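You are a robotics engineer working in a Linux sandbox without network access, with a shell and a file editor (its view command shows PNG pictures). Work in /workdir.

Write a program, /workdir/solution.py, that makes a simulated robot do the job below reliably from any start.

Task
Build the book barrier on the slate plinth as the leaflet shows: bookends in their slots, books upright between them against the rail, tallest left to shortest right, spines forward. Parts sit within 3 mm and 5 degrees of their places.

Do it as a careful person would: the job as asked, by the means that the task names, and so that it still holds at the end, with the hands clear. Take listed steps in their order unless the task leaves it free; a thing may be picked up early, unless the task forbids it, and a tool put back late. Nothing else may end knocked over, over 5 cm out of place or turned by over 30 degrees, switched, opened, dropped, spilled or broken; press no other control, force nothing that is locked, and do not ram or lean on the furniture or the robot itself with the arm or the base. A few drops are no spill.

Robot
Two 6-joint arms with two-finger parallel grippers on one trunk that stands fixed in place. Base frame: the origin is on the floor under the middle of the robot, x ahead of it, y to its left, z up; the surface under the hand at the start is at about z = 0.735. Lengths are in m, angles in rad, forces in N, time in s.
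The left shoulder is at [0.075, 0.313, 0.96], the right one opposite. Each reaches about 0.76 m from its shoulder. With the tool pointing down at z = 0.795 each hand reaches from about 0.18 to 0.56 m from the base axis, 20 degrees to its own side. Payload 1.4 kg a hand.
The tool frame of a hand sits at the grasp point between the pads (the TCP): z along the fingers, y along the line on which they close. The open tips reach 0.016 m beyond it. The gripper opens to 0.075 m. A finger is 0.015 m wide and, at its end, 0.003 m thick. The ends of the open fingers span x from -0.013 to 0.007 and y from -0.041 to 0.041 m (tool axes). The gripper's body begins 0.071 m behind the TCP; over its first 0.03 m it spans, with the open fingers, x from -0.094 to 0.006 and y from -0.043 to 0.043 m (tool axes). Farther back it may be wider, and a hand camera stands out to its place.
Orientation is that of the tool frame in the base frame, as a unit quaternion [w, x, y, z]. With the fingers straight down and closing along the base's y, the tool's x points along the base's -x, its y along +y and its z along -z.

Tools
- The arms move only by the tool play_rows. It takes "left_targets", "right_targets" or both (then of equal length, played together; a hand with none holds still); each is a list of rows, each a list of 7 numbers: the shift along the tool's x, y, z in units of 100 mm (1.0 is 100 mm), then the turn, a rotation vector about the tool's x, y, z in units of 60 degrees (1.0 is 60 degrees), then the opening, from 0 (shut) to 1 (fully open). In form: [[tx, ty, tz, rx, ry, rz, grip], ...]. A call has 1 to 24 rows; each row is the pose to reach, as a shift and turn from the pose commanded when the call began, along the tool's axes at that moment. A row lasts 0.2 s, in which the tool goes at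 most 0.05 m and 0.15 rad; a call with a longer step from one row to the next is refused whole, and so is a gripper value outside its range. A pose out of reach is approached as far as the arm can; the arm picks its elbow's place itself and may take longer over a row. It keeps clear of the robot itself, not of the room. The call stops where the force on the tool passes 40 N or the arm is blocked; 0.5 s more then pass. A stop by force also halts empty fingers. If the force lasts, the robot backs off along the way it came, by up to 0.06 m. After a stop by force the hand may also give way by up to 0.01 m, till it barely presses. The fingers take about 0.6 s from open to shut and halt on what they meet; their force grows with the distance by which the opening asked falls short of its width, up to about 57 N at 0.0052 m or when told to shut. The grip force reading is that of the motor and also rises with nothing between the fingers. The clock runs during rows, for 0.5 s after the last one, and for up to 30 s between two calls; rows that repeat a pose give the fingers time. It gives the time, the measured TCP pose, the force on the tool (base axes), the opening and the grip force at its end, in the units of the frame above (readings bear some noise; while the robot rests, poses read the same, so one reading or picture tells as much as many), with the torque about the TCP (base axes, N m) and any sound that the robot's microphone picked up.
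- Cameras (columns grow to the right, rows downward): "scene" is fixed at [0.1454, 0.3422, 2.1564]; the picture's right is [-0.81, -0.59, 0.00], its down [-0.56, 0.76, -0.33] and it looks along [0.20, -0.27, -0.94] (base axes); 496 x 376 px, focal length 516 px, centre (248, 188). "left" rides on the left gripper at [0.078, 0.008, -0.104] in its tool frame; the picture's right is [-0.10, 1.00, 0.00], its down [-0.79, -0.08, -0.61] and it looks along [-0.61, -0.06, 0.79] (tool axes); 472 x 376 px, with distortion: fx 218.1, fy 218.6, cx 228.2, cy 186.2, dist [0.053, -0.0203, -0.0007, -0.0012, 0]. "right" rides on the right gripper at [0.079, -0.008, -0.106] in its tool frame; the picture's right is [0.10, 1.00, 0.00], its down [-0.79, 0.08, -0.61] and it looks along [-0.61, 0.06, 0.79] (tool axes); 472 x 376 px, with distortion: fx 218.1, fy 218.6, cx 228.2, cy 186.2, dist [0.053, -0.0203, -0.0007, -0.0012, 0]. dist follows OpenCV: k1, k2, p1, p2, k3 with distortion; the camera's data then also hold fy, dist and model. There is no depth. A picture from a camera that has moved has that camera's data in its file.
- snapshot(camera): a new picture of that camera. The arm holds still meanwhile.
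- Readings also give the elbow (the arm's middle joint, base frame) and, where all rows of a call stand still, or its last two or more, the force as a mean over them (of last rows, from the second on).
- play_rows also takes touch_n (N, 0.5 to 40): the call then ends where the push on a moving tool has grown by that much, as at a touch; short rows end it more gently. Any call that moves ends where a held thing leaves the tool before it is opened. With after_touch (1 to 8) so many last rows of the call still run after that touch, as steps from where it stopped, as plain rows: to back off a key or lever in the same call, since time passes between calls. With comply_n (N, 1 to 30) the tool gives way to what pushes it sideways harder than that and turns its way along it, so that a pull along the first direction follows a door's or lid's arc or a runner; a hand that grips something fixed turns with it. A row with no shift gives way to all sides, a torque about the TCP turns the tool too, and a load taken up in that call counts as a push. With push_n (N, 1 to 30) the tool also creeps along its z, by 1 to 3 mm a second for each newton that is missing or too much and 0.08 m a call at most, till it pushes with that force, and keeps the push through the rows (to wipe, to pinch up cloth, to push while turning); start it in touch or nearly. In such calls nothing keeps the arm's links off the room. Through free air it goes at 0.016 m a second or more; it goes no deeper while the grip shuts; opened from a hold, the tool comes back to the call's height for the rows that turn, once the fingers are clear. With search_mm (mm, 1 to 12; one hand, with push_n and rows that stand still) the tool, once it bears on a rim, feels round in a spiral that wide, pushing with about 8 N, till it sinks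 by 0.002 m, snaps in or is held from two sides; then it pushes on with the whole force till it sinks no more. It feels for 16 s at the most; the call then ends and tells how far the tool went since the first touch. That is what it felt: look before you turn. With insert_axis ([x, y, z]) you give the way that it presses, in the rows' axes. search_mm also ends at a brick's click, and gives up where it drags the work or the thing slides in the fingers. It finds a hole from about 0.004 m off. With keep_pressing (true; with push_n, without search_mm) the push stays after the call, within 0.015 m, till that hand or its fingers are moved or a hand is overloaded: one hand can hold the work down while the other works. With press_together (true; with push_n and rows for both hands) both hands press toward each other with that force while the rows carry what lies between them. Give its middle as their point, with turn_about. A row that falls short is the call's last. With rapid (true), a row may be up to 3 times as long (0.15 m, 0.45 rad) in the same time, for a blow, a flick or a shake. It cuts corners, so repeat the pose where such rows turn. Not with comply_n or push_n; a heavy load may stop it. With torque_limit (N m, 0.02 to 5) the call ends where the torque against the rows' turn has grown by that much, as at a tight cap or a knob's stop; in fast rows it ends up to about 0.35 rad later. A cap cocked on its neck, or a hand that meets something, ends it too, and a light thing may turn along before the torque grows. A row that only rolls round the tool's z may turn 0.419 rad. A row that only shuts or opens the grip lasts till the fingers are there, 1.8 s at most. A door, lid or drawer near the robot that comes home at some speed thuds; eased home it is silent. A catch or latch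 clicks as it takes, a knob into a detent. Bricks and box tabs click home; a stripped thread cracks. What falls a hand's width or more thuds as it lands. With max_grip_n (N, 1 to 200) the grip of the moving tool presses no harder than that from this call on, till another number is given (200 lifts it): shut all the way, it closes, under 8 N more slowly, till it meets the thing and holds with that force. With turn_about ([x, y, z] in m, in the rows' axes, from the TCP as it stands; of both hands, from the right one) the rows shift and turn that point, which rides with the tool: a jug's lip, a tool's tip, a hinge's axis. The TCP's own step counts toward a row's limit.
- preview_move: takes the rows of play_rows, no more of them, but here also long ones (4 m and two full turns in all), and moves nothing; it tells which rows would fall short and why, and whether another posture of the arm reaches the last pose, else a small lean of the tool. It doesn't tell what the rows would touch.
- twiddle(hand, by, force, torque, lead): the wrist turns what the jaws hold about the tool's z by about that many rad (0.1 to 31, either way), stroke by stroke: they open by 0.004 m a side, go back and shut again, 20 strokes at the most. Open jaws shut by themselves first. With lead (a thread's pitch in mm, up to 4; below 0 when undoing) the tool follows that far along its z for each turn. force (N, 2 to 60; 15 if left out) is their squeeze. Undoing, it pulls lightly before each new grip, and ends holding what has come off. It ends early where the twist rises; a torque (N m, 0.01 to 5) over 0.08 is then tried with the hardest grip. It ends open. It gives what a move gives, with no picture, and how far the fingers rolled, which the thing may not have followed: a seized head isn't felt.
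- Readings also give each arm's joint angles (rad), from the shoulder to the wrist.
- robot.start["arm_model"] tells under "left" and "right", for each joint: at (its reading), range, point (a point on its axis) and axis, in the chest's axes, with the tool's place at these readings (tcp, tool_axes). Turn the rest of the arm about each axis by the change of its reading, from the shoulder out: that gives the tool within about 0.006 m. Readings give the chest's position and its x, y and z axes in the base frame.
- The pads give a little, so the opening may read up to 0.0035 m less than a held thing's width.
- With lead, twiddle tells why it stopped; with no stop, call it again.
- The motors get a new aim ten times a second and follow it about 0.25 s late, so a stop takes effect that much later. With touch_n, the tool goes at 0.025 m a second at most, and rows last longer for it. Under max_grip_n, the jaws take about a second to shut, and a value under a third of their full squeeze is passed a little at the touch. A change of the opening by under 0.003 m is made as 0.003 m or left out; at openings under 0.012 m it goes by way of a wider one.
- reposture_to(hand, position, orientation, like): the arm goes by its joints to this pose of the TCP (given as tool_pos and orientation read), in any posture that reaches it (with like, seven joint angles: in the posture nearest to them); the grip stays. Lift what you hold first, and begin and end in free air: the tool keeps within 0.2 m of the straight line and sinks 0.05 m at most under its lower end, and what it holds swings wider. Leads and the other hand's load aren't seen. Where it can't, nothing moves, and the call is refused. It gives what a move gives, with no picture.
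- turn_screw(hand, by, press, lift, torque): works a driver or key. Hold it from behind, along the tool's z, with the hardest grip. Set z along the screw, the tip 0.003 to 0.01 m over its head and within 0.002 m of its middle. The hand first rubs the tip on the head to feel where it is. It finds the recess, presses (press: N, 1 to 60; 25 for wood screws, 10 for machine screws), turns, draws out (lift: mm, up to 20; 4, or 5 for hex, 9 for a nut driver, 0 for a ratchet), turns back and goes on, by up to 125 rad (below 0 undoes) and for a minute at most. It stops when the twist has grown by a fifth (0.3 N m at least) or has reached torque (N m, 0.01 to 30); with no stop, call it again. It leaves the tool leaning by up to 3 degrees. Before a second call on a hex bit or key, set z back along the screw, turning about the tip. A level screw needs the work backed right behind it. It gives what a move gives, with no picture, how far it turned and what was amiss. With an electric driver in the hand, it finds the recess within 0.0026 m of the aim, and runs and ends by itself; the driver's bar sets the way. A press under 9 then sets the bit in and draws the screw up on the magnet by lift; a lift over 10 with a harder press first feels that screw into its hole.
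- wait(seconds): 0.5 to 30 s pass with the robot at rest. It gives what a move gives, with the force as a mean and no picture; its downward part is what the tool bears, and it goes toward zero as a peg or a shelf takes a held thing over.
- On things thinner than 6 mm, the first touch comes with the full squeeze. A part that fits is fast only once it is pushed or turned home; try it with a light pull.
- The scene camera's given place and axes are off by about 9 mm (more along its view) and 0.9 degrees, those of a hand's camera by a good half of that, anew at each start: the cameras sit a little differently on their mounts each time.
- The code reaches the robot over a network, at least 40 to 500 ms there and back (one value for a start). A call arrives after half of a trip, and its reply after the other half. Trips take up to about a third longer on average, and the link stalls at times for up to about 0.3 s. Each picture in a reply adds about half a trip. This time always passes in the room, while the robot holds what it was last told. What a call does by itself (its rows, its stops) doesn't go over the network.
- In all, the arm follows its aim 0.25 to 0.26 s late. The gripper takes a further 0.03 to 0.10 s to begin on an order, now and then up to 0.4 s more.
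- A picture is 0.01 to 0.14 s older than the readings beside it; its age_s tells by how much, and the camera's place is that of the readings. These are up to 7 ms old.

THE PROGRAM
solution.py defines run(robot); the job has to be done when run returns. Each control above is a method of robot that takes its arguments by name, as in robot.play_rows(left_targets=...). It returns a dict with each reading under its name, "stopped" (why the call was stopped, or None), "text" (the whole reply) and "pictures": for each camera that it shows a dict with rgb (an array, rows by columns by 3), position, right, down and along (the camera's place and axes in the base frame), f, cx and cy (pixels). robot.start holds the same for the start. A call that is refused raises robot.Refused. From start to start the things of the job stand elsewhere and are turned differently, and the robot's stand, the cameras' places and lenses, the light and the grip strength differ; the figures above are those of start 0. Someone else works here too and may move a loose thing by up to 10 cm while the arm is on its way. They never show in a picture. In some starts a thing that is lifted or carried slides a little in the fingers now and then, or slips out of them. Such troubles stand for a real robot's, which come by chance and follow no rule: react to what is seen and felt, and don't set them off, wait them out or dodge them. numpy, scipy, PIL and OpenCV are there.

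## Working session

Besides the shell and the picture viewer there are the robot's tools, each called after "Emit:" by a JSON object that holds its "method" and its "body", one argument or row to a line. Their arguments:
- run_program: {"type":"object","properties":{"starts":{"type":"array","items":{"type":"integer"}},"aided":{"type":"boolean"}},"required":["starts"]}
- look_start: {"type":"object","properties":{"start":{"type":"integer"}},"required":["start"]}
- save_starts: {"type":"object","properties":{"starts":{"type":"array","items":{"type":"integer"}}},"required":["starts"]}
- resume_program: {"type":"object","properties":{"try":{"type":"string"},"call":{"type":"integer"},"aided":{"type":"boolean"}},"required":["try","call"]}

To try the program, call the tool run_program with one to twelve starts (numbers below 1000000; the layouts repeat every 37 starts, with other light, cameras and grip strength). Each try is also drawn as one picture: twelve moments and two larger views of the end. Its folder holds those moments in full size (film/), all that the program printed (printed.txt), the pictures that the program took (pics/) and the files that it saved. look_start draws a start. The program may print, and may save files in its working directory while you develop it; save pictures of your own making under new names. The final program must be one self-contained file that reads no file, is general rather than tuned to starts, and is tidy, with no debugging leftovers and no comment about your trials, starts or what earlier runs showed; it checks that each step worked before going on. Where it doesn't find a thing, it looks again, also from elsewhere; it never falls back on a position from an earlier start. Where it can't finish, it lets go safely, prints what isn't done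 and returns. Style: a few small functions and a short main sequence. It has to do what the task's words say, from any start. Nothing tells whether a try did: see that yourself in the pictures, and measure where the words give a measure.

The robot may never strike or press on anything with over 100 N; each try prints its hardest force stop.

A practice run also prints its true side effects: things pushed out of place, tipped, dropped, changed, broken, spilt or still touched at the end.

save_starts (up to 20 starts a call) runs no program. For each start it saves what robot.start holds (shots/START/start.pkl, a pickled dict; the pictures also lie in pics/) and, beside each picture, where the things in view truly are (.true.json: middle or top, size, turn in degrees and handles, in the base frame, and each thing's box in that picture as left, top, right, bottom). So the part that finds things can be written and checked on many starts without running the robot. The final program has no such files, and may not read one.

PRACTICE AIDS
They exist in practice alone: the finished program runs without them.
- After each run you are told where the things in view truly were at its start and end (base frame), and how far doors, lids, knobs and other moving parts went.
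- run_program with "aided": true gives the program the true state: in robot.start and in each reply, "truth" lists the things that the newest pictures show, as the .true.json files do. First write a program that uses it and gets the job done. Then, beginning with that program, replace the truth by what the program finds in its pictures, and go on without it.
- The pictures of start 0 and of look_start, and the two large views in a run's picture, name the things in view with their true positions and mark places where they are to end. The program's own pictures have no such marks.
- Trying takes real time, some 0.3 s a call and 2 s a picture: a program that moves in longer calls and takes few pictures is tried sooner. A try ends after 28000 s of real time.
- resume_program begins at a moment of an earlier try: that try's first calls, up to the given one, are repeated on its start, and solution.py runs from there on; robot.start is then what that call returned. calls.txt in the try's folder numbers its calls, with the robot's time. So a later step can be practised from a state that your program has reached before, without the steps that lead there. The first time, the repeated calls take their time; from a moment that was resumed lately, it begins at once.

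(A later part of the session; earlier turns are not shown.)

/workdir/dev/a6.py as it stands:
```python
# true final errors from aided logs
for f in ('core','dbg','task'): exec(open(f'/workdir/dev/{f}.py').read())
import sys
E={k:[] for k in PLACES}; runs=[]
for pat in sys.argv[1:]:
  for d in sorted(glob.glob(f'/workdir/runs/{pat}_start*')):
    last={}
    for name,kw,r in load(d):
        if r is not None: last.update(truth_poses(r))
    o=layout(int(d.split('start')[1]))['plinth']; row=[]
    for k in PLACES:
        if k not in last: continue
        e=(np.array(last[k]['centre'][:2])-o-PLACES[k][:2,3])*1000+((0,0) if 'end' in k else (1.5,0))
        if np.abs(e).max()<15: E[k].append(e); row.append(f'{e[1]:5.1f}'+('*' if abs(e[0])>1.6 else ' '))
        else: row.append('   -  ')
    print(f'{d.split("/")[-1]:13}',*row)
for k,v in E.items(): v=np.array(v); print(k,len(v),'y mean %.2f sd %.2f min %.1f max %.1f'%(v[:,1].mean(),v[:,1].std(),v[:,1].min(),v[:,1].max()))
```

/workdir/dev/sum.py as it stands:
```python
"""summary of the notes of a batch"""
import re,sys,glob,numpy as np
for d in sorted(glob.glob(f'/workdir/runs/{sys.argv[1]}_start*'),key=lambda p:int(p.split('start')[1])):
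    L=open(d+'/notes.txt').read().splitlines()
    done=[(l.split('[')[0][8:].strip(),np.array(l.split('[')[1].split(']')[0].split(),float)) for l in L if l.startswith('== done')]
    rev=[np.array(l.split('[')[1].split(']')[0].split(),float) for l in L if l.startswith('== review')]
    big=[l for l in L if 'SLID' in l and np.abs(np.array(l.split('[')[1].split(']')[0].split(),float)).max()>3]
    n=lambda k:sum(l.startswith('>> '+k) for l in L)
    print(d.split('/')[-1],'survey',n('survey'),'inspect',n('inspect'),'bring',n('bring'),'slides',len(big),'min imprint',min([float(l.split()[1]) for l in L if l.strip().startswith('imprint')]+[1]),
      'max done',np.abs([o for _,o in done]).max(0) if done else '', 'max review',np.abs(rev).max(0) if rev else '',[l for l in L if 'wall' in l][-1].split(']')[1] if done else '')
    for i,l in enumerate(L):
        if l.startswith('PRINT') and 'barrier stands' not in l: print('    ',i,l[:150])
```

Emit:
{"method": "run_program", "body": {
  "starts": [100,101,102,103,104,105,106,107,108,109,110,111],
  "aided": true
}}

```text
start 100: the program ran to its end; ended at 984 s after 557 calls; force stops 0; side effects: none; picture: runs/039_start100/film.png
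truly, at the start (base frame, m): granite bookend middle [0.65, 0.284, 0.826], turned -90.0 degrees; granite bookend middle [0.65, -0.256, 0.826], turned -90.0 degrees; black pocket book middle [0.487, -0.249, 0.837], turned -90.0 degrees; white pocket book middle [0.487, 0.338, 0.833], turned -90.0 degrees; green pocket book middle [0.487, -0.371, 0.829], turned -90.0 degrees; yellow pocket book middle [0.487, 0.216, 0.825], turned -90.0 degrees; blue pocket book middle [0.475, 0.399, 0.821], turned -90.0 degrees; pink pocket book middle [0.475, -0.31, 0.817], turned -90.0 degrees; brown pocket book middle [0.475, 0.277, 0.813], turned -90.0 degrees; orange pocket book middle [0.475, -0.188, 0.809], turned -90.0 degrees; brown shipping box back bottom flap middle [0.411, -0.291, 0.612], turned to 0.0 degrees (shut 90.0, open 0.0)
truly, at the end (base frame, m): granite bookend middle [0.475, 0.134, 0.837], turned -90.0 degrees; granite bookend middle [0.475, -0.105, 0.837], turned -90.0 degrees; black pocket book middle [0.478, 0.109, 0.861], turned -90.0 degrees; white pocket book middle [0.478, 0.08, 0.857], turned -90.0 degrees; green pocket book middle [0.478, 0.053, 0.853], turned -90.0 degrees; yellow pocket book middle [0.478, 0.023, 0.849], turned -90.0 degrees; blue pocket book middle [0.478, -0.003, 0.845], turned -90.0 degrees; pink pocket book middle [0.478, -0.028, 0.841], turned -90.0 degrees; brown pocket book middle [0.478, -0.055, 0.837], turned -90.0 degrees; orange pocket book middle [0.478, -0.083, 0.833], turned -90.0 degrees; brown shipping box back bottom flap middle [0.411, -0.291, 0.612], turned to 0.0 degrees (shut 90.0, open 0.0)
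truly, parts that move: brown shipping box back bottom flap turns from 90 (shut) to 0 (open) degrees: 0 at the start, 0 to 0 on the way, 0 at the end; brown shipping box left bottom flap turns from 90 (shut) to 0 (open) degrees: 0 at the start, 0 to 0 on the way, 0 at the end; brown shipping box front bottom flap turns from 90 (shut) to 0 (open) degrees: 0 at the start, 0 to 0 on the way, 0 at the end
Starting over with the right bookend: stopped in row 6 (right hand): the held thing left the tool; the commanded pose is now the measured one.
The barrier stands; all parts are in place.

start 101: the program ran to its end; ended at 1004 s after 645 calls; force stops 0; side effects: none; picture: runs/039_start101/film.png
truly, at the start (base frame, m): granite bookend middle [0.65, 0.334, 0.826], turned -90.0 degrees; granite bookend middle [0.65, -0.206, 0.826], turned -90.0 degrees; black pocket book middle [0.487, -0.199, 0.837], turned -90.0 degrees; white pocket book middle [0.487, 0.388, 0.833], turned -90.0 degrees; green pocket book middle [0.487, -0.321, 0.829], turned -90.0 degrees; yellow pocket book middle [0.487, 0.266, 0.825], turned -90.0 degrees; blue pocket book middle [0.475, 0.449, 0.821], turned -90.0 degrees; pink pocket book middle [0.475, -0.26, 0.817], turned -90.0 degrees; brown pocket book middle [0.475, 0.327, 0.813], turned -90.0 degrees; orange pocket book middle [0.475, -0.138, 0.809], turned -90.0 degrees; brown shipping box back bottom flap middle [0.411, -0.241, 0.612], turned to 0.0 degrees (shut 90.0, open 0.0)
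truly, at the end (base frame, m): granite bookend middle [0.475, 0.184, 0.837], turned -90.0 degrees; granite bookend middle [0.475, -0.056, 0.837], turned -90.0 degrees; black pocket book middle [0.478, 0.159, 0.861], turned -90.0 degrees; white pocket book middle [0.478, 0.128, 0.857], turned -90.0 degrees; green pocket book middle [0.478, 0.101, 0.853], turned -90.0 degrees; yellow pocket book middle [0.478, 0.074, 0.849], turned -90.0 degrees; blue pocket book middle [0.478, 0.047, 0.845], turned -90.0 degrees; pink pocket book middle [0.478, 0.02, 0.841], turned -90.0 degrees; brown pocket book middle [0.478, -0.006, 0.837], turned -90.0 degrees; orange pocket book middle [0.478, -0.032, 0.833], turned -90.0 degrees; slate plinth middle [0.48, 0.064, 0.77], turned -90.0 degrees
truly, parts that move: brown shipping box back bottom flap turns from 90 (shut) to 0 (open) degrees: 0 at the start, 0 to 0 on the way, 0 at the end; brown shipping box left bottom flap turns from 90 (shut) to 0 (open) degrees: 0 at the start, 0 to 0 on the way, 0 at the end; brown shipping box front bottom flap turns from 90 (shut) to 0 (open) degrees: 0 at the start, 0 to 0 on the way, 0 at the end
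Starting over with the left bookend: the left arm finds no free way.
The barrier stands; all parts are in place.

start 102: the program ran to its end; ended at 780 s after 490 calls; force stops 0; side effects: none; picture: runs/039_start102/film.png
truly, at the start (base frame, m): granite bookend middle [0.6, 0.334, 0.826], turned -90.0 degrees; granite bookend middle [0.6, -0.206, 0.826], turned -90.0 degrees; black pocket book middle [0.437, -0.199, 0.837], turned -90.0 degrees; white pocket book middle [0.437, 0.388, 0.833], turned -90.0 degrees; green pocket book middle [0.437, -0.321, 0.829], turned -90.0 degrees; yellow pocket book middle [0.437, 0.266, 0.825], turned -90.0 degrees; blue pocket book middle [0.425, 0.449, 0.821], turned -90.0 degrees; pink pocket book middle [0.425, -0.26, 0.817], turned -90.0 degrees; brown pocket book middle [0.425, 0.327, 0.813], turned -90.0 degrees; orange pocket book middle [0.425, -0.138, 0.809], turned -90.0 degrees; brown shipping box back bottom flap middle [0.361, -0.241, 0.612], turned to 0.0 degrees (shut 90.0, open 0.0)
truly, at the end (base frame, m): granite bookend middle [0.425, 0.184, 0.837], turned -90.0 degrees; granite bookend middle [0.425, -0.055, 0.837], turned -90.0 degrees; black pocket book middle [0.428, 0.158, 0.861], turned -90.0 degrees; white pocket book middle [0.428, 0.128, 0.857], turned -90.0 degrees; green pocket book middle [0.428, 0.101, 0.853], turned -90.0 degrees; yellow pocket book middle [0.428, 0.074, 0.849], turned -90.0 degrees; blue pocket book middle [0.428, 0.048, 0.845], turned -90.0 degrees; pink pocket book middle [0.428, 0.021, 0.841], turned -90.0 degrees; brown pocket book middle [0.428, -0.006, 0.837], turned -90.0 degrees; orange pocket book middle [0.428, -0.032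, 0.833], turned -90.0 degrees; slate plinth middle [0.43, 0.064, 0.77], turned -90.0 degrees; brown shipping box back bottom flap middle [0.361, -0.241, 0.612], turned to 0.0 degrees (shut 90.0, open 0.0)
truly, parts that move: brown shipping box back bottom flap turns from 90 (shut) to 0 (open) degrees: 0 at the start, 0 to 0 on the way, 0 at the end; brown shipping box left bottom flap turns from 90 (shut) to 0 (open) degrees: 0 at the start, 0 to 0 on the way, 0 at the end; brown shipping box front bottom flap turns from 90 (shut) to 0 (open) degrees: 0 at the start, 0 to 0 on the way, 0 at the end
Starting over with the orange: the orange has slipped in the fingers.
The barrier stands; all parts are in place.

start 103: the program ran to its end; ended at 814 s after 569 calls; force stops 0; side effects: none; picture: runs/039_start103/film.png
truly, at the start (base frame, m): granite bookend middle [0.6, 0.284, 0.826], turned -90.0 degrees; granite bookend middle [0.6, -0.256, 0.826], turned -90.0 degrees; black pocket book middle [0.437, -0.249, 0.837], turned -90.0 degrees; white pocket book middle [0.437, 0.338, 0.833], turned -90.0 degrees; green pocket book middle [0.437, -0.371, 0.829], turned -90.0 degrees; yellow pocket book middle [0.437, 0.216, 0.825], turned -90.0 degrees; blue pocket book middle [0.425, 0.399, 0.821], turned -90.0 degrees; pink pocket book middle [0.425, -0.31, 0.817], turned -90.0 degrees; brown pocket book middle [0.425, 0.277, 0.813], turned -90.0 degrees; orange pocket book middle [0.425, -0.188, 0.809], turned -90.0 degrees; brown shipping box back bottom flap middle [0.361, -0.291, 0.612], turned to 0.0 degrees (shut 90.0, open 0.0)
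truly, at the end (base frame, m): granite bookend middle [0.425, 0.133, 0.837], turned -90.0 degrees; granite bookend middle [0.425, -0.105, 0.837], turned -90.0 degrees; black pocket book middle [0.428, 0.108, 0.861], turned -90.0 degrees; white pocket book middle [0.428, 0.079, 0.857], turned -90.0 degrees; green pocket book middle [0.428, 0.051, 0.853], turned -90.0 degrees; yellow pocket book middle [0.428, 0.024, 0.849], turned -90.0 degrees; blue pocket book middle [0.428, -0.003, 0.845], turned -90.0 degrees; pink pocket book middle [0.428, -0.028, 0.841], turned -90.0 degrees; brown pocket book middle [0.428, -0.054, 0.837], turned -90.0 degrees; orange pocket book middle [0.428, -0.081, 0.833], turned -90.0 degrees; brown shipping box back bottom flap middle [0.361, -0.291, 0.612], turned to 0.0 degrees (shut 90.0, open 0.0)
truly, parts that move: brown shipping box back bottom flap turns from 90 (shut) to 0 (open) degrees: 0 at the start, 0 to 0 on the way, 0 at the end; brown shipping box left bottom flap turns from 90 (shut) to 0 (open) degrees: 0 at the start, 0 to 0 on the way, 0 at the end; brown shipping box front bottom flap turns from 90 (shut) to 0 (open) degrees: 0 at the start, 0 to 0 on the way, 0 at the end
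The barrier stands; all parts are in place.

start 104: the program ran to its end; ended at 863 s after 572 calls; force stops 0; side effects: none; picture: runs/039_start104/film.png
truly, at the start (base frame, m): granite bookend middle [0.6, 0.334, 0.826], turned -90.0 degrees; granite bookend middle [0.6, -0.206, 0.826], turned -90.0 degrees; black pocket book middle [0.437, -0.199, 0.837], turned -90.0 degrees; white pocket book middle [0.437, 0.388, 0.833], turned -90.0 degrees; green pocket book middle [0.437, -0.321, 0.829], turned -90.0 degrees; yellow pocket book middle [0.437, 0.266, 0.825], turned -90.0 degrees; blue pocket book middle [0.425, 0.449, 0.821], turned -90.0 degrees; pink pocket book middle [0.425, -0.26, 0.817], turned -90.0 degrees; brown pocket book middle [0.425, 0.327, 0.813], turned -90.0 degrees; orange pocket book middle [0.425, -0.138, 0.809], turned -90.0 degrees; brown shipping box back bottom flap middle [0.361, -0.241, 0.612], turned to 0.0 degrees (shut 90.0, open 0.0)
truly, at the end (base frame, m): granite bookend middle [0.425, 0.184, 0.837], turned -90.0 degrees; granite bookend middle [0.425, -0.055, 0.837], turned -90.0 degrees; black pocket book middle [0.428, 0.157, 0.861], turned -90.0 degrees; white pocket book middle [0.428, 0.128, 0.857], turned -90.0 degrees; green pocket book middle [0.428, 0.101, 0.853], turned -90.0 degrees; yellow pocket book middle [0.428, 0.074, 0.849], turned -90.0 degrees; blue pocket book middle [0.428, 0.047, 0.845], turned -90.0 degrees; pink pocket book middle [0.428, 0.02, 0.841], turned -90.0 degrees; brown pocket book middle [0.428, -0.006, 0.837], turned -90.0 degrees; orange pocket book middle [0.428, -0.033, 0.833], turned -90.0 degrees; slate plinth middle [0.43, 0.064, 0.77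], turned -90.0 degrees; brown shipping box back bottom flap middle [0.361, -0.241, 0.612], turned to 0.0 degrees (shut 90.0, open 0.0)
truly, parts that move: brown shipping box back bottom flap turns from 90 (shut) to 0 (open) degrees: 0 at the start, 0 to 0 on the way, 0 at the end; brown shipping box left bottom flap turns from 90 (shut) to 0 (open) degrees: 0 at the start, 0 to 0 on the way, 0 at the end; brown shipping box front bottom flap turns from 90 (shut) to 0 (open) degrees: 0 at the start, 0 to 0 on the way, 0 at the end
Starting over with the right bookend: stopped in row 2 (right hand): the held thing left the tool; the commanded pose is now the measured one.
The barrier stands; all parts are in place.

start 105: the program ran to its end; ended at 755 s after 463 calls; force stops 0; side effects: none; picture: runs/039_start105/film.png
truly, at the start (base frame, m): granite bookend middle [0.6, 0.334, 0.826], turned -90.0 degrees; granite bookend middle [0.6, -0.206, 0.826], turned -90.0 degrees; black pocket book middle [0.437, -0.199, 0.837], turned -90.0 degrees; white pocket book middle [0.437, 0.388, 0.833], turned -90.0 degrees; green pocket book middle [0.437, -0.321, 0.829], turned -90.0 degrees; yellow pocket book middle [0.437, 0.266, 0.825], turned -90.0 degrees; blue pocket book middle [0.425, 0.449, 0.821], turned -90.0 degrees; pink pocket book middle [0.425, -0.26, 0.817], turned -90.0 degrees; brown pocket book middle [0.425, 0.327, 0.813], turned -90.0 degrees; orange pocket book middle [0.425, -0.138, 0.809], turned -90.0 degrees; slate plinth middle [0.43, 0.064, 0.77], turned -90.0 degrees; green project board middle [0.505, 0.064, 0.745], turned -90.0 degrees; old mobile phone middle [0.376, 0.209, 0.619], turned 0.0 degrees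; small brown board middle [0.458, 0.299, 0.604], turned 0.0 degrees
truly, at the end (base frame, m): granite bookend middle [0.426, 0.184, 0.837], turned -90.0 degrees; granite bookend middle [0.425, -0.055, 0.837], turned -90.0 degrees; black pocket book middle [0.428, 0.158, 0.861], turned -90.0 degrees; white pocket book middle [0.428, 0.129, 0.857], turned -90.0 degrees; green pocket book middle [0.428, 0.102, 0.853], turned -90.0 degrees; yellow pocket book middle [0.428, 0.074, 0.849], turned -90.0 degrees; blue pocket book middle [0.428, 0.046, 0.845], turned -90.0 degrees; pink pocket book middle [0.428, 0.021, 0.841], turned -90.0 degrees; brown pocket book middle [0.428, -0.006, 0.837], turned -90.0 degrees; orange pocket book middle [0.428, -0.032, 0.833], turned -90.0 degrees; slate plinth middle [0.43, 0.064, 0.77], turned -90.0 degrees; old mobile phone middle [0.376, 0.209, 0.619], turned 0.0 degrees
The barrier stands; all parts are in place.

start 106: the program ran to its end; ended at 853 s after 545 calls; force stops 0; side effects: none; picture: runs/039_start106/film.png
truly, at the start (base frame, m): granite bookend middle [0.65, 0.334, 0.826], turned -90.0 degrees; granite bookend middle [0.65, -0.206, 0.826], turned -90.0 degrees; black pocket book middle [0.487, -0.199, 0.837], turned -90.0 degrees; white pocket book middle [0.487, 0.388, 0.833], turned -90.0 degrees; green pocket book middle [0.487, -0.321, 0.829], turned -90.0 degrees; yellow pocket book middle [0.487, 0.266, 0.825], turned -90.0 degrees; blue pocket book middle [0.475, 0.449, 0.821], turned -90.0 degrees; pink pocket book middle [0.475, -0.26, 0.817], turned -90.0 degrees; brown pocket book middle [0.475, 0.327, 0.813], turned -90.0 degrees; orange pocket book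 middle [0.475, -0.138, 0.809], turned -90.0 degrees; brown shipping box back bottom flap middle [0.411, -0.241, 0.612], turned to 0.0 degrees (shut 90.0, open 0.0)
truly, at the end (base frame, m): granite bookend middle [0.475, 0.183, 0.837], turned -90.0 degrees; granite bookend middle [0.475, -0.055, 0.837], turned -90.0 degrees; black pocket book middle [0.478, 0.159, 0.861], turned -90.0 degrees; white pocket book middle [0.478, 0.129, 0.857], turned -90.0 degrees; green pocket book middle [0.478, 0.102, 0.853], turned -90.0 degrees; yellow pocket book middle [0.478, 0.075, 0.849], turned -90.0 degrees; blue pocket book middle [0.478, 0.046, 0.845], turned -90.0 degrees; pink pocket book middle [0.478, 0.02, 0.841], turned -90.0 degrees; brown pocket book middle [0.478, -0.006, 0.837], turned -90.0 degrees; orange pocket book middle [0.478, -0.032, 0.833], turned -90.0 degrees; slate plinth middle [0.48, 0.064, 0.77], turned -90.0 degrees
truly, parts that move: brown shipping box back bottom flap turns from 90 (shut) to 0 (open) degrees: 0 at the start, 0 to 0 on the way, 0 at the end; brown shipping box left bottom flap turns from 90 (shut) to 0 (open) degrees: 0 at the start, 0 to 0 on the way, 0 at the end; brown shipping box front bottom flap turns from 90 (shut) to 0 (open) degrees: 0 at the start, 0 to 0 on the way, 0 at the end
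Starting over with the orange: the orange has slipped in the fingers.
Starting over with the right bookend: stopped in row 2 (right hand): the held thing left the tool; the commanded pose is now the measured one.
The barrier stands; all parts are in place.

start 107: the program ran to its end; ended at 746 s after 535 calls; force stops 0; side effects: none; picture: runs/039_start107/film.png
truly, at the start (base frame, m): granite bookend middle [0.6, 0.334, 0.826], turned -90.0 degrees; granite bookend middle [0.6, -0.206, 0.826], turned -90.0 degrees; black pocket book middle [0.437, -0.199, 0.837], turned -90.0 degrees; white pocket book middle [0.437, 0.388, 0.833], turned -90.0 degrees; green pocket book middle [0.437, -0.321, 0.829], turned -90.0 degrees; yellow pocket book middle [0.437, 0.266, 0.825], turned -90.0 degrees; blue pocket book middle [0.425, 0.449, 0.821], turned -90.0 degrees; pink pocket book middle [0.425, -0.26, 0.817], turned -90.0 degrees; brown pocket book middle [0.425, 0.327, 0.813], turned -90.0 degrees; orange pocket book middle [0.425, -0.138, 0.809], turned -90.0 degrees; brown shipping box back bottom flap middle [0.361, -0.241, 0.612], turned to 0.0 degrees (shut 90.0, open 0.0)
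truly, at the end (base frame, m): granite bookend middle [0.425, 0.183, 0.837], turned -90.0 degrees; granite bookend middle [0.425, -0.055, 0.837], turned -90.0 degrees; black pocket book middle [0.428, 0.158, 0.861], turned -90.0 degrees; white pocket book middle [0.428, 0.129, 0.857], turned -90.0 degrees; green pocket book middle [0.428, 0.102, 0.853], turned -90.0 degrees; yellow pocket book middle [0.428, 0.074, 0.849], turned -90.0 degrees; blue pocket book middle [0.428, 0.046, 0.845], turned -90.0 degrees; pink pocket book middle [0.428, 0.021, 0.841], turned -90.0 degrees; brown pocket book middle [0.428, -0.006, 0.837], turned -90.0 degrees; orange pocket book middle [0.428, -0.032, 0.833], turned -90.0 degrees; slate plinth middle [0.43, 0.064, 0.77], turned -90.0 degrees
truly, parts that move: brown shipping box back bottom flap turns from 90 (shut) to 0 (open) degrees: 0 at the start, 0 to 0 on the way, 0 at the end; brown shipping box left bottom flap turns from 90 (shut) to 0 (open) degrees: 0 at the start, 0 to 0 on the way, 0 at the end; brown shipping box front bottom flap turns from 90 (shut) to 0 (open) degrees: 0 at the start, 0 to 0 on the way, 0 at the end
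The barrier stands; all parts are in place.

start 108: the program ran to its end; ended at 936 s after 550 calls; force stops 0; side effects: none; picture: runs/039_start108/film.png
truly, at the start (base frame, m): granite bookend middle [0.6, 0.334, 0.826], turned -90.0 degrees; granite bookend middle [0.6, -0.206, 0.826], turned -90.0 degrees; black pocket book middle [0.437, -0.199, 0.837], turned -90.0 degrees; white pocket book middle [0.437, 0.388, 0.833], turned -90.0 degrees; green pocket book middle [0.437, -0.321, 0.829], turned -90.0 degrees; yellow pocket book middle [0.437, 0.266, 0.825], turned -90.0 degrees; blue pocket book middle [0.425, 0.449, 0.821], turned -90.0 degrees; pink pocket book middle [0.425, -0.26, 0.817], turned -90.0 degrees; brown pocket book middle [0.425, 0.327, 0.813], turned -90.0 degrees; orange pocket book middle [0.425, -0.138, 0.809], turned -90.0 degrees
truly, at the end (base frame, m): granite bookend middle [0.425, 0.184, 0.837], turned -90.0 degrees; granite bookend middle [0.425, -0.055, 0.837], turned -90.0 degrees; black pocket book middle [0.428, 0.158, 0.861], turned -90.0 degrees; white pocket book middle [0.428, 0.129, 0.857], turned -90.0 degrees; green pocket book middle [0.428, 0.101, 0.853], turned -90.0 degrees; yellow pocket book middle [0.428, 0.075, 0.849], turned -90.0 degrees; blue pocket book middle [0.428, 0.047, 0.845], turned -90.0 degrees; pink pocket book middle [0.428, 0.021, 0.841], turned -90.0 degrees; brown pocket book middle [0.428, -0.005, 0.837], turned -90.0 degrees; orange pocket book middle [0.428, -0.032, 0.833], turned -90.0 degrees; slate plinth middle [0.43, 0.064, 0.77], turned -90.0 degrees
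truly, parts that move: brown shipping box left bottom flap turns from 90 (shut) to 0 (open) degrees: 0 at the start, 0 to 0 on the way, 0 at the end; brown shipping box front bottom flap turns from 90 (shut) to 0 (open) degrees: 0 at the start, 0 to 0 on the way, 0 at the end
The barrier stands; all parts are in place.

start 109: the program ran to its end; ended at 1271 s after 913 calls; force stops 0; side effects: none; picture: runs/039_start109/film.png
truly, at the start (base frame, m): granite bookend middle [0.6, 0.334, 0.826], turned -90.0 degrees; granite bookend middle [0.6, -0.206, 0.826], turned -90.0 degrees; black pocket book middle [0.437, -0.199, 0.837], turned -90.0 degrees; white pocket book middle [0.437, 0.388, 0.833], turned -90.0 degrees; green pocket book middle [0.437, -0.321, 0.829], turned -90.0 degrees; yellow pocket book middle [0.437, 0.266, 0.825], turned -90.0 degrees; blue pocket book middle [0.425, 0.449, 0.821], turned -90.0 degrees; pink pocket book middle [0.425, -0.26, 0.817], turned -90.0 degrees; brown pocket book middle [0.425, 0.327, 0.813], turned -90.0 degrees; orange pocket book middle [0.425, -0.138, 0.809], turned -90.0 degrees; brown shipping box back bottom flap middle [0.361, -0.241, 0.612], turned to 0.0 degrees (shut 90.0, open 0.0)
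truly, at the end (base frame, m): granite bookend middle [0.425, 0.183, 0.837], turned -90.0 degrees; granite bookend middle [0.709, -0.094, 0.786], turned -91.0 degrees; black pocket book middle [0.428, 0.159, 0.861], turned -90.0 degrees; white pocket book middle [0.428, 0.129, 0.857], turned -90.0 degrees; green pocket book middle [0.428, 0.102, 0.853], turned -90.0 degrees; yellow pocket book middle [0.428, 0.074, 0.849], turned -90.0 degrees; blue pocket book middle [0.428, 0.047, 0.845], turned -90.0 degrees; pink pocket book middle [0.428, 0.021, 0.841], turned -90.0 degrees; brown pocket book middle [0.428, -0.006, 0.837], turned -90.0 degrees; orange pocket book middle [0.428, -0.031, 0.833], turned -90.0 degrees; slate plinth middle [0.43, 0.064, 0.77], turned -90.0 degrees; brown shipping box back bottom flap middle [0.361, -0.241, 0.612], turned to 0.0 degrees (shut 90.0, open 0.0)
truly, parts that move: brown shipping box back bottom flap turns from 90 (shut) to 0 (open) degrees: 0 at the start, 0 to 0 on the way, 0 at the end; brown shipping box left bottom flap turns from 90 (shut) to 0 (open) degrees: 0 at the start, 0 to 0 on the way, 0 at the end; brown shipping box front bottom flap turns from 90 (shut) to 0 (open) degrees: 0 at the start, 0 to 0 on the way, 0 at the end
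Starting over with the orange: the orange has slipped in the fingers.
Starting over with the right bookend: the right bookend has slipped in the fingers.
Starting over with the right bookend: cannot find the right bookend.
Starting over with the right bookend: cannot find the right bookend.
Starting over with the right bookend: cannot find the right bookend.
Starting over with the right bookend: cannot find the right bookend.
Starting over with the right bookend: cannot find the right bookend.
Starting over with the right bookend: cannot find the right bookend.
Starting over with the right bookend: cannot find the right bookend.
Starting over with the right bookend: cannot find the right bookend.
Starting over with the right bookend: cannot find the right bookend.
Starting over with the right bookend: cannot find the right bookend.
Starting over with the right bookend: cannot find the right bookend.
Stopped: the right bookend could not be placed.
Not seen in place: right bookend.

start 110: the program ran to its end; ended at 878 s after 503 calls; force stops 0; side effects: none; picture: runs/039_start110/film.png
truly, at the start (base frame, m): granite bookend middle [0.6, 0.334, 0.826], turned -90.0 degrees; granite bookend middle [0.6, -0.206, 0.826], turned -90.0 degrees; black pocket book middle [0.437, -0.199, 0.837], turned -90.0 degrees; white pocket book middle [0.437, 0.388, 0.833], turned -90.0 degrees; green pocket book middle [0.437, -0.321, 0.829], turned -90.0 degrees; yellow pocket book middle [0.437, 0.266, 0.825], turned -90.0 degrees; blue pocket book middle [0.425, 0.449, 0.821], turned -90.0 degrees; pink pocket book middle [0.425, -0.26, 0.817], turned -90.0 degrees; brown pocket book middle [0.425, 0.327, 0.813], turned -90.0 degrees; orange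 pocket book middle [0.425, -0.138, 0.809], turned -90.0 degrees
truly, at the end (base frame, m): granite bookend middle [0.425, 0.183, 0.837], turned -90.0 degrees; granite bookend middle [0.425, -0.055, 0.837], turned -90.0 degrees; black pocket book middle [0.428, 0.159, 0.861], turned -90.0 degrees; white pocket book middle [0.428, 0.13, 0.857], turned -90.0 degrees; green pocket book middle [0.428, 0.102, 0.853], turned -90.0 degrees; yellow pocket book middle [0.428, 0.075, 0.849], turned -90.0 degrees; blue pocket book middle [0.428, 0.046, 0.845], turned -90.0 degrees; pink pocket book middle [0.428, 0.02, 0.841], turned -90.0 degrees; brown pocket book middle [0.428, -0.005, 0.837], turned -90.0 degrees; orange pocket book middle [0.428, -0.032, 0.833], turned -90.0 degrees; slate plinth middle [0.43, 0.064, 0.77], turned -90.0 degrees
truly, parts that move: brown shipping box left bottom flap turns from 90 (shut) to 0 (open) degrees: 0 at the start, 0 to 0 on the way, 0 at the end; brown shipping box front bottom flap turns from 90 (shut) to 0 (open) degrees: 0 at the start, 0 to 0 on the way, 0 at the end
Starting over with the blue: stopped in row 7 (left hand): the held thing left the tool; the commanded pose is now the measured one.
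The barrier stands; all parts are in place.

start 111: the program ran to its end; ended at 790 s after 510 calls; force stops 0; side effects: none; picture: runs/039_start111/film.png
truly, at the start (base frame, m): granite bookend middle [0.6, 0.284, 0.826], turned -90.0 degrees; granite bookend middle [0.6, -0.256, 0.826], turned -90.0 degrees; black pocket book middle [0.437, -0.249, 0.837], turned -90.0 degrees; white pocket book middle [0.437, 0.338, 0.833], turned -90.0 degrees; green pocket book middle [0.437, -0.371, 0.829], turned -90.0 degrees; yellow pocket book middle [0.437, 0.216, 0.825], turned -90.0 degrees; blue pocket book middle [0.425, 0.399, 0.821], turned -90.0 degrees; pink pocket book middle [0.425, -0.31, 0.817], turned -90.0 degrees; brown pocket book middle [0.425, 0.277, 0.813], turned -90.0 degrees; orange pocket book middle [0.425, -0.188, 0.809], turned -90.0 degrees
truly, at the end (base frame, m): granite bookend middle [0.426, 0.133, 0.837], turned -90.0 degrees; granite bookend middle [0.425, -0.106, 0.837], turned -90.0 degrees; black pocket book middle [0.428, 0.109, 0.861], turned -90.0 degrees; white pocket book middle [0.428, 0.079, 0.857], turned -90.0 degrees; green pocket book middle [0.428, 0.051, 0.853], turned -90.0 degrees; yellow pocket book middle [0.428, 0.025, 0.849], turned -90.0 degrees; blue pocket book middle [0.428, -0.003, 0.845], turned -90.0 degrees; pink pocket book middle [0.428, -0.029, 0.841], turned -90.0 degrees; brown pocket book middle [0.428, -0.055, 0.837], turned -90.0 degrees; orange pocket book middle [0.428, -0.082, 0.833], turned -90.0 degrees
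The barrier stands; all parts are in place.
```

```bash
cd /workdir; python dev/sum.py 039 | grep -v "cannot find" | cut -c1-220; python dev/a6.py 039 | tail -15; python dev/a22.py 039 | head -12; grep -n "right bookend" runs/039_start109/notes.txt | head -30 | cut -c1-200
```

```text
039_start100 survey 1 inspect 13 bring 13 slides 3 min imprint 0.87 max done [0.  0.8 0.5 0.4 0.3 0.2] max review [2.  1.8 0.9 0.2 0.5 0.3]  cpu 187 wall 2114
     985 PRINT Starting over with the right bookend: stopped in row 6 (right hand): the held thing left the tool; the commanded pose is now the measured one.
039_start101 survey 1 inspect 13 bring 12 slides 1 min imprint 0.8 max done [0.1 1.  0.7 0.3 0.3 0.2] max review [1.2 1.2 1.2 0.1 0.5 0.5]  cpu 209 wall 2227
     65 PRINT Starting over with the left bookend: the left arm finds no free way.
039_start102 survey 1 inspect 13 bring 11 slides 3 min imprint 0.78 max done [0.1 0.9 0.2 0.5 0.4 0.4] max review [1.3 1.1 0.8 0.1 0.5 0.4]  cpu 174 wall 1803
     779 PRINT Starting over with the orange: the orange has slipped in the fingers.
039_start103 survey 1 inspect 12 bring 11 slides 0 min imprint 0.87 max done [0.1 1.3 0.2 0.3 0.2 0.2] max review [1.2 1.8 0.9 0.1 0.5 0.6]  cpu 183 wall 1875
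039_start104 survey 1 inspect 14 bring 12 slides 1 min imprint 0.82 max done [0.  1.6 0.8 0.2 0.4 0.4] max review [1.6 1.7 1.2 0.1 0.5 0.3]  cpu 179 wall 1887
     1013 PRINT Starting over with the right bookend: stopped in row 2 (right hand): the held thing left the tool; the commanded pose is now the measured one.
039_start105 survey 1 inspect 12 bring 11 slides 1 min imprint 0.91 max done [0.1 1.  0.7 0.4 0.3 0.2] max review [1.9 1.6 0.8 0.2 0.6 0.3]  cpu 152 wall 1721
039_start106 survey 1 inspect 14 bring 13 slides 1 min imprint 0.86 max done [0.3 1.  0.4 0.2 0.1 0.4] max review [1.5 1.1 0.8 0.1 0.4 0.4]  cpu 185 wall 1892
     855 PRINT Starting over with the orange: the orange has slipped in the fingers.
     958 PRINT Starting over with the right bookend: stopped in row 2 (right hand): the held thing left the tool; the commanded pose is now the measured one.
039_start107 survey 1 inspect 12 bring 11 slides 0 min imprint 0.89 max done [0.2 0.7 0.5 0.2 0.2 0.5] max review [1.6 0.9 1.1 0.  0.6 0.4]  cpu 169 wall 1777
039_start108 survey 1 inspect 12 bring 11 slides 1 min imprint 0.83 max done [0.1 1.1 0.5 0.3 0.3 0.5] max review [1.2 0.8 1.1 0.  0.6 0.3]  cpu 175 wall 1951
039_start109 survey 11 inspect 24 bring 11 slides 5 min imprint 0.81 max done [0.  0.5 0.7 0.1 0.2 0.1] max review   cpu 189 wall 1816
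     987 PRINT Starting over with the orange: the orange has slipped in the fingers.
     1160 PRINT Starting over with the right bookend: the right bookend has slipped in the fingers.
     1603 PRINT Stopped: the right bookend could not be placed.
     1606 PRINT Not seen in place: right bookend.
039_start110 survey 1 inspect 13 bring 12 slides 1 min imprint 0.92 max done [0.2 1.  0.7 0.1 0.3 0.3] max review [1.3 1.4 1.1 0.  0.6 0.5]  cpu 165 wall 1869
     544 PRINT Starting over with the blue: stopped in row 7 (left hand): the held thing left the tool; the commanded pose is now the measured one.
039_start111 survey 1 inspect 12 bring 11 slides 0 min imprint 0.84 max done [0.2 1.  0.3 0.1 0.7 0.1] max review [1.9 1.9 0.9 0.1 0.6 0.6]  cpu 166 wall 1794
039_start107   -0.4   -0.2    0.0    1.2    0.4   -0.9    0.8    0.0    0.7    0.4 
039_start108    0.6   -0.2    0.0    0.2    1.4    0.1    0.8    1.0    0.7    0.4 
039_start109   -0.4    0.8    0.0    1.2    0.4    0.1    0.8    0.0    1.7     -  
039_start110   -0.4    0.8    1.0    1.2    1.4   -0.9   -0.2    1.0    0.7    0.4 
039_start111   -0.4    0.8    0.0    0.2    1.4    0.1    0.8    1.0    0.7   -0.6 
left bookend 12 y mean 0.10 sd 0.50 min -0.4 max 0.6
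black 12 y mean 0.22 sd 0.64 min -1.2 max 0.8
white 12 y mean -0.08 sd 0.64 min -1.0 max 1.0
green 12 y mean 0.78 sd 0.64 min 0.2 max 2.2
yellow 12 y mean 0.65 sd 0.60 min -0.6 max 1.4
blue 12 y mean -0.15 sd 0.60 min -0.9 max 1.1
pink 12 y mean 0.63 sd 0.69 min -0.2 max 1.8
brown 12 y mean 0.50 sd 0.65 min 0.0 max 2.0
orange 12 y mean 0.70 sd 0.58 min -0.3 max 1.7
right bookend 11 y mean 0.22 sd 0.39 min -0.6 max 0.4
('bring', '', 'r') 12 mm over 452 calls
('pick_up2', 2, 'l') 5 mm over 21 calls
('set_down', 'later.1', 'l') 4 mm over 49 calls
('set_down', 'hop1.2', 'r') 4 mm over 48 calls
('set_down2', 'later.1', 'l') 3 mm over 26 calls
('set_down', 'later.3', 'l') 2 mm over 49 calls
('let_go', '', 'l') -2 mm over 102 calls
('set_down', 'hop1.2', 'l') 1 mm over 48 calls
('set_down', 'hop1.3', 'l') 1 mm over 48 calls
('set_down2', 'later.2', 'l') 1 mm over 26 calls
('set_down', 'hop1.3', 'r') -1 mm over 48 calls
('let_go', '', 'r') -1 mm over 136 calls
32:      search right bookend [(0.43, 0.599, -0.2), (0.36, 0.574, -0.179), (0.13, 0.665, -0.267)]
1054:>> install right bookend
1057:>> inspect right bookend
1060:      right bookend: est [ 165.4 -274.7   82.5] rot [-0. -0.  0.]  true [ 170. -270.   82.] yaw 0.0 tilt 0  diff [-4.6 -4.7  0.5]
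1061:>> grip_end right bookend
1066:      right bookend: est [ 164.1 -273.5   82.5] rot [-0.  -0.   0.3]  true [ 170. -270.   82.] yaw 0.0 tilt 0  diff [-5.9 -3.5  0.5]
1069:>> pick_up right bookend
1072:      right bookend: est [ 164.7 -273.5   83.5] rot [ 0.4 -0.1  0.7]  true [ 170. -269.   83.] yaw 0.0 tilt 1  diff [-5.3 -4.5  0.5]
1076:      right bookend: est [ 162.  -273.7   91.2] rot [0.1 0.7 0.8]  true [ 166. -270.   88.] yaw 0.0 tilt 1  diff [-4.  -3.7  3.2]
1077:>> insert right bookend
1078:>> bring right bookend
1082:      right bookend: est [ 158.3 -272.4  102.2] rot [-0.1  1.7  0.9]  true [ 162. -271.   99.] yaw 0.0 tilt 2  diff [-3.7 -1.4  3.2]
1087:      right bookend: est [  -9.5 -272.8  108. ] rot [0.  4.9 0.1]  true [  -3. -272.  108.] yaw 0.0 tilt 5  diff [-6.5 -0.8 -0. ]
1091:      right bookend: est [ -10.  -273.8  129.1] rot [-0.4  5.6  0. ]  true [  -4. -273.  128.] yaw -1.0 tilt 5  diff [-6.  -0.8  1.1]
1092:>> bring right bookend
1096:      right bookend: est [ -11.2 -208.6  128.7] rot [-0.1  6.   0.3]  true [  -5. -209.  128.] yaw 0.0 tilt 4  diff [-6.2  0.4  0.7]
1100:      right bookend: est [ -14.  -209.6  129.7] rot [-0.5  7.4  0.2]  true [  -7. -210.  130.] yaw 0.0 tilt 5  diff [-7.   0.4 -0.3]
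1104:      right bookend: est [ -14.7 -179.3  127.2] rot [-0.4  6.4  0.3]  true [  -8. -180.  128.] yaw 0.0 tilt 4  diff [-6.7  0.7 -0.8]
1108:      right bookend: est [ -13.9 -178.6  132.6] rot [-0.4  6.4  0.3]  true [  -7. -179.  133.] yaw 0.0 tilt 4  diff [-6.9  0.4 -0.4]
1112:      off right bookend [-12.3 -29.8  38.7  -0.1   4.6   0.1]
1113:      right bookend: est [ -10.5 -149.   131.9] rot [-0.1  4.6  0.1]  true [  -5. -149.  133.] yaw 0.0 tilt 2  diff [-5.5 -0.  -1.1]
1117:      off right bookend [-14.  -14.8  32.2   7.3   5.5   0.5]
1118:      right bookend: est [ -10.9 -144.6  124.6] rot [7.3 5.5 0.5]  true [  -5. -145.  125.] yaw 0.0 tilt 7  diff [-5.9  0.4 -0.4]
1125:      off right bookend [-10.2  -8.4  14.2   5.9   3.5  -0.1]
1126:      right bookend: est [ -10.  -136.3  107.1] rot [ 5.9  3.5 -0.1]  true [  -4. -136.  107.] yaw -1.0 tilt 6  diff [-6.  -0.3  0.1]
1132:      off right bookend [  5.9 -11.4  15.3  -1.3  -2.   -0.4]
1133:      right bookend: est [  -1.8 -129.   108.7] rot [-1.3 -2.  -0.4]  true [   5. -129.  109.] yaw -1.0 tilt 3  diff [-6.8  0.  -0.3]
1137:      off right bookend [  6.7 -10.1  14.8  -1.5  -1.5   0.9]
1138:      right bookend: est [  -0.3 -127.3  108.2] rot [-1.5 -1.5  0.9]  true [   6. -127.  108.] yaw 1.0 tilt 3  diff [-6.3 -0.3  0.2]
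1142:      off right bookend [ 6.7 -9.6 14.1 -1.3 -1.2 -1.4]
```

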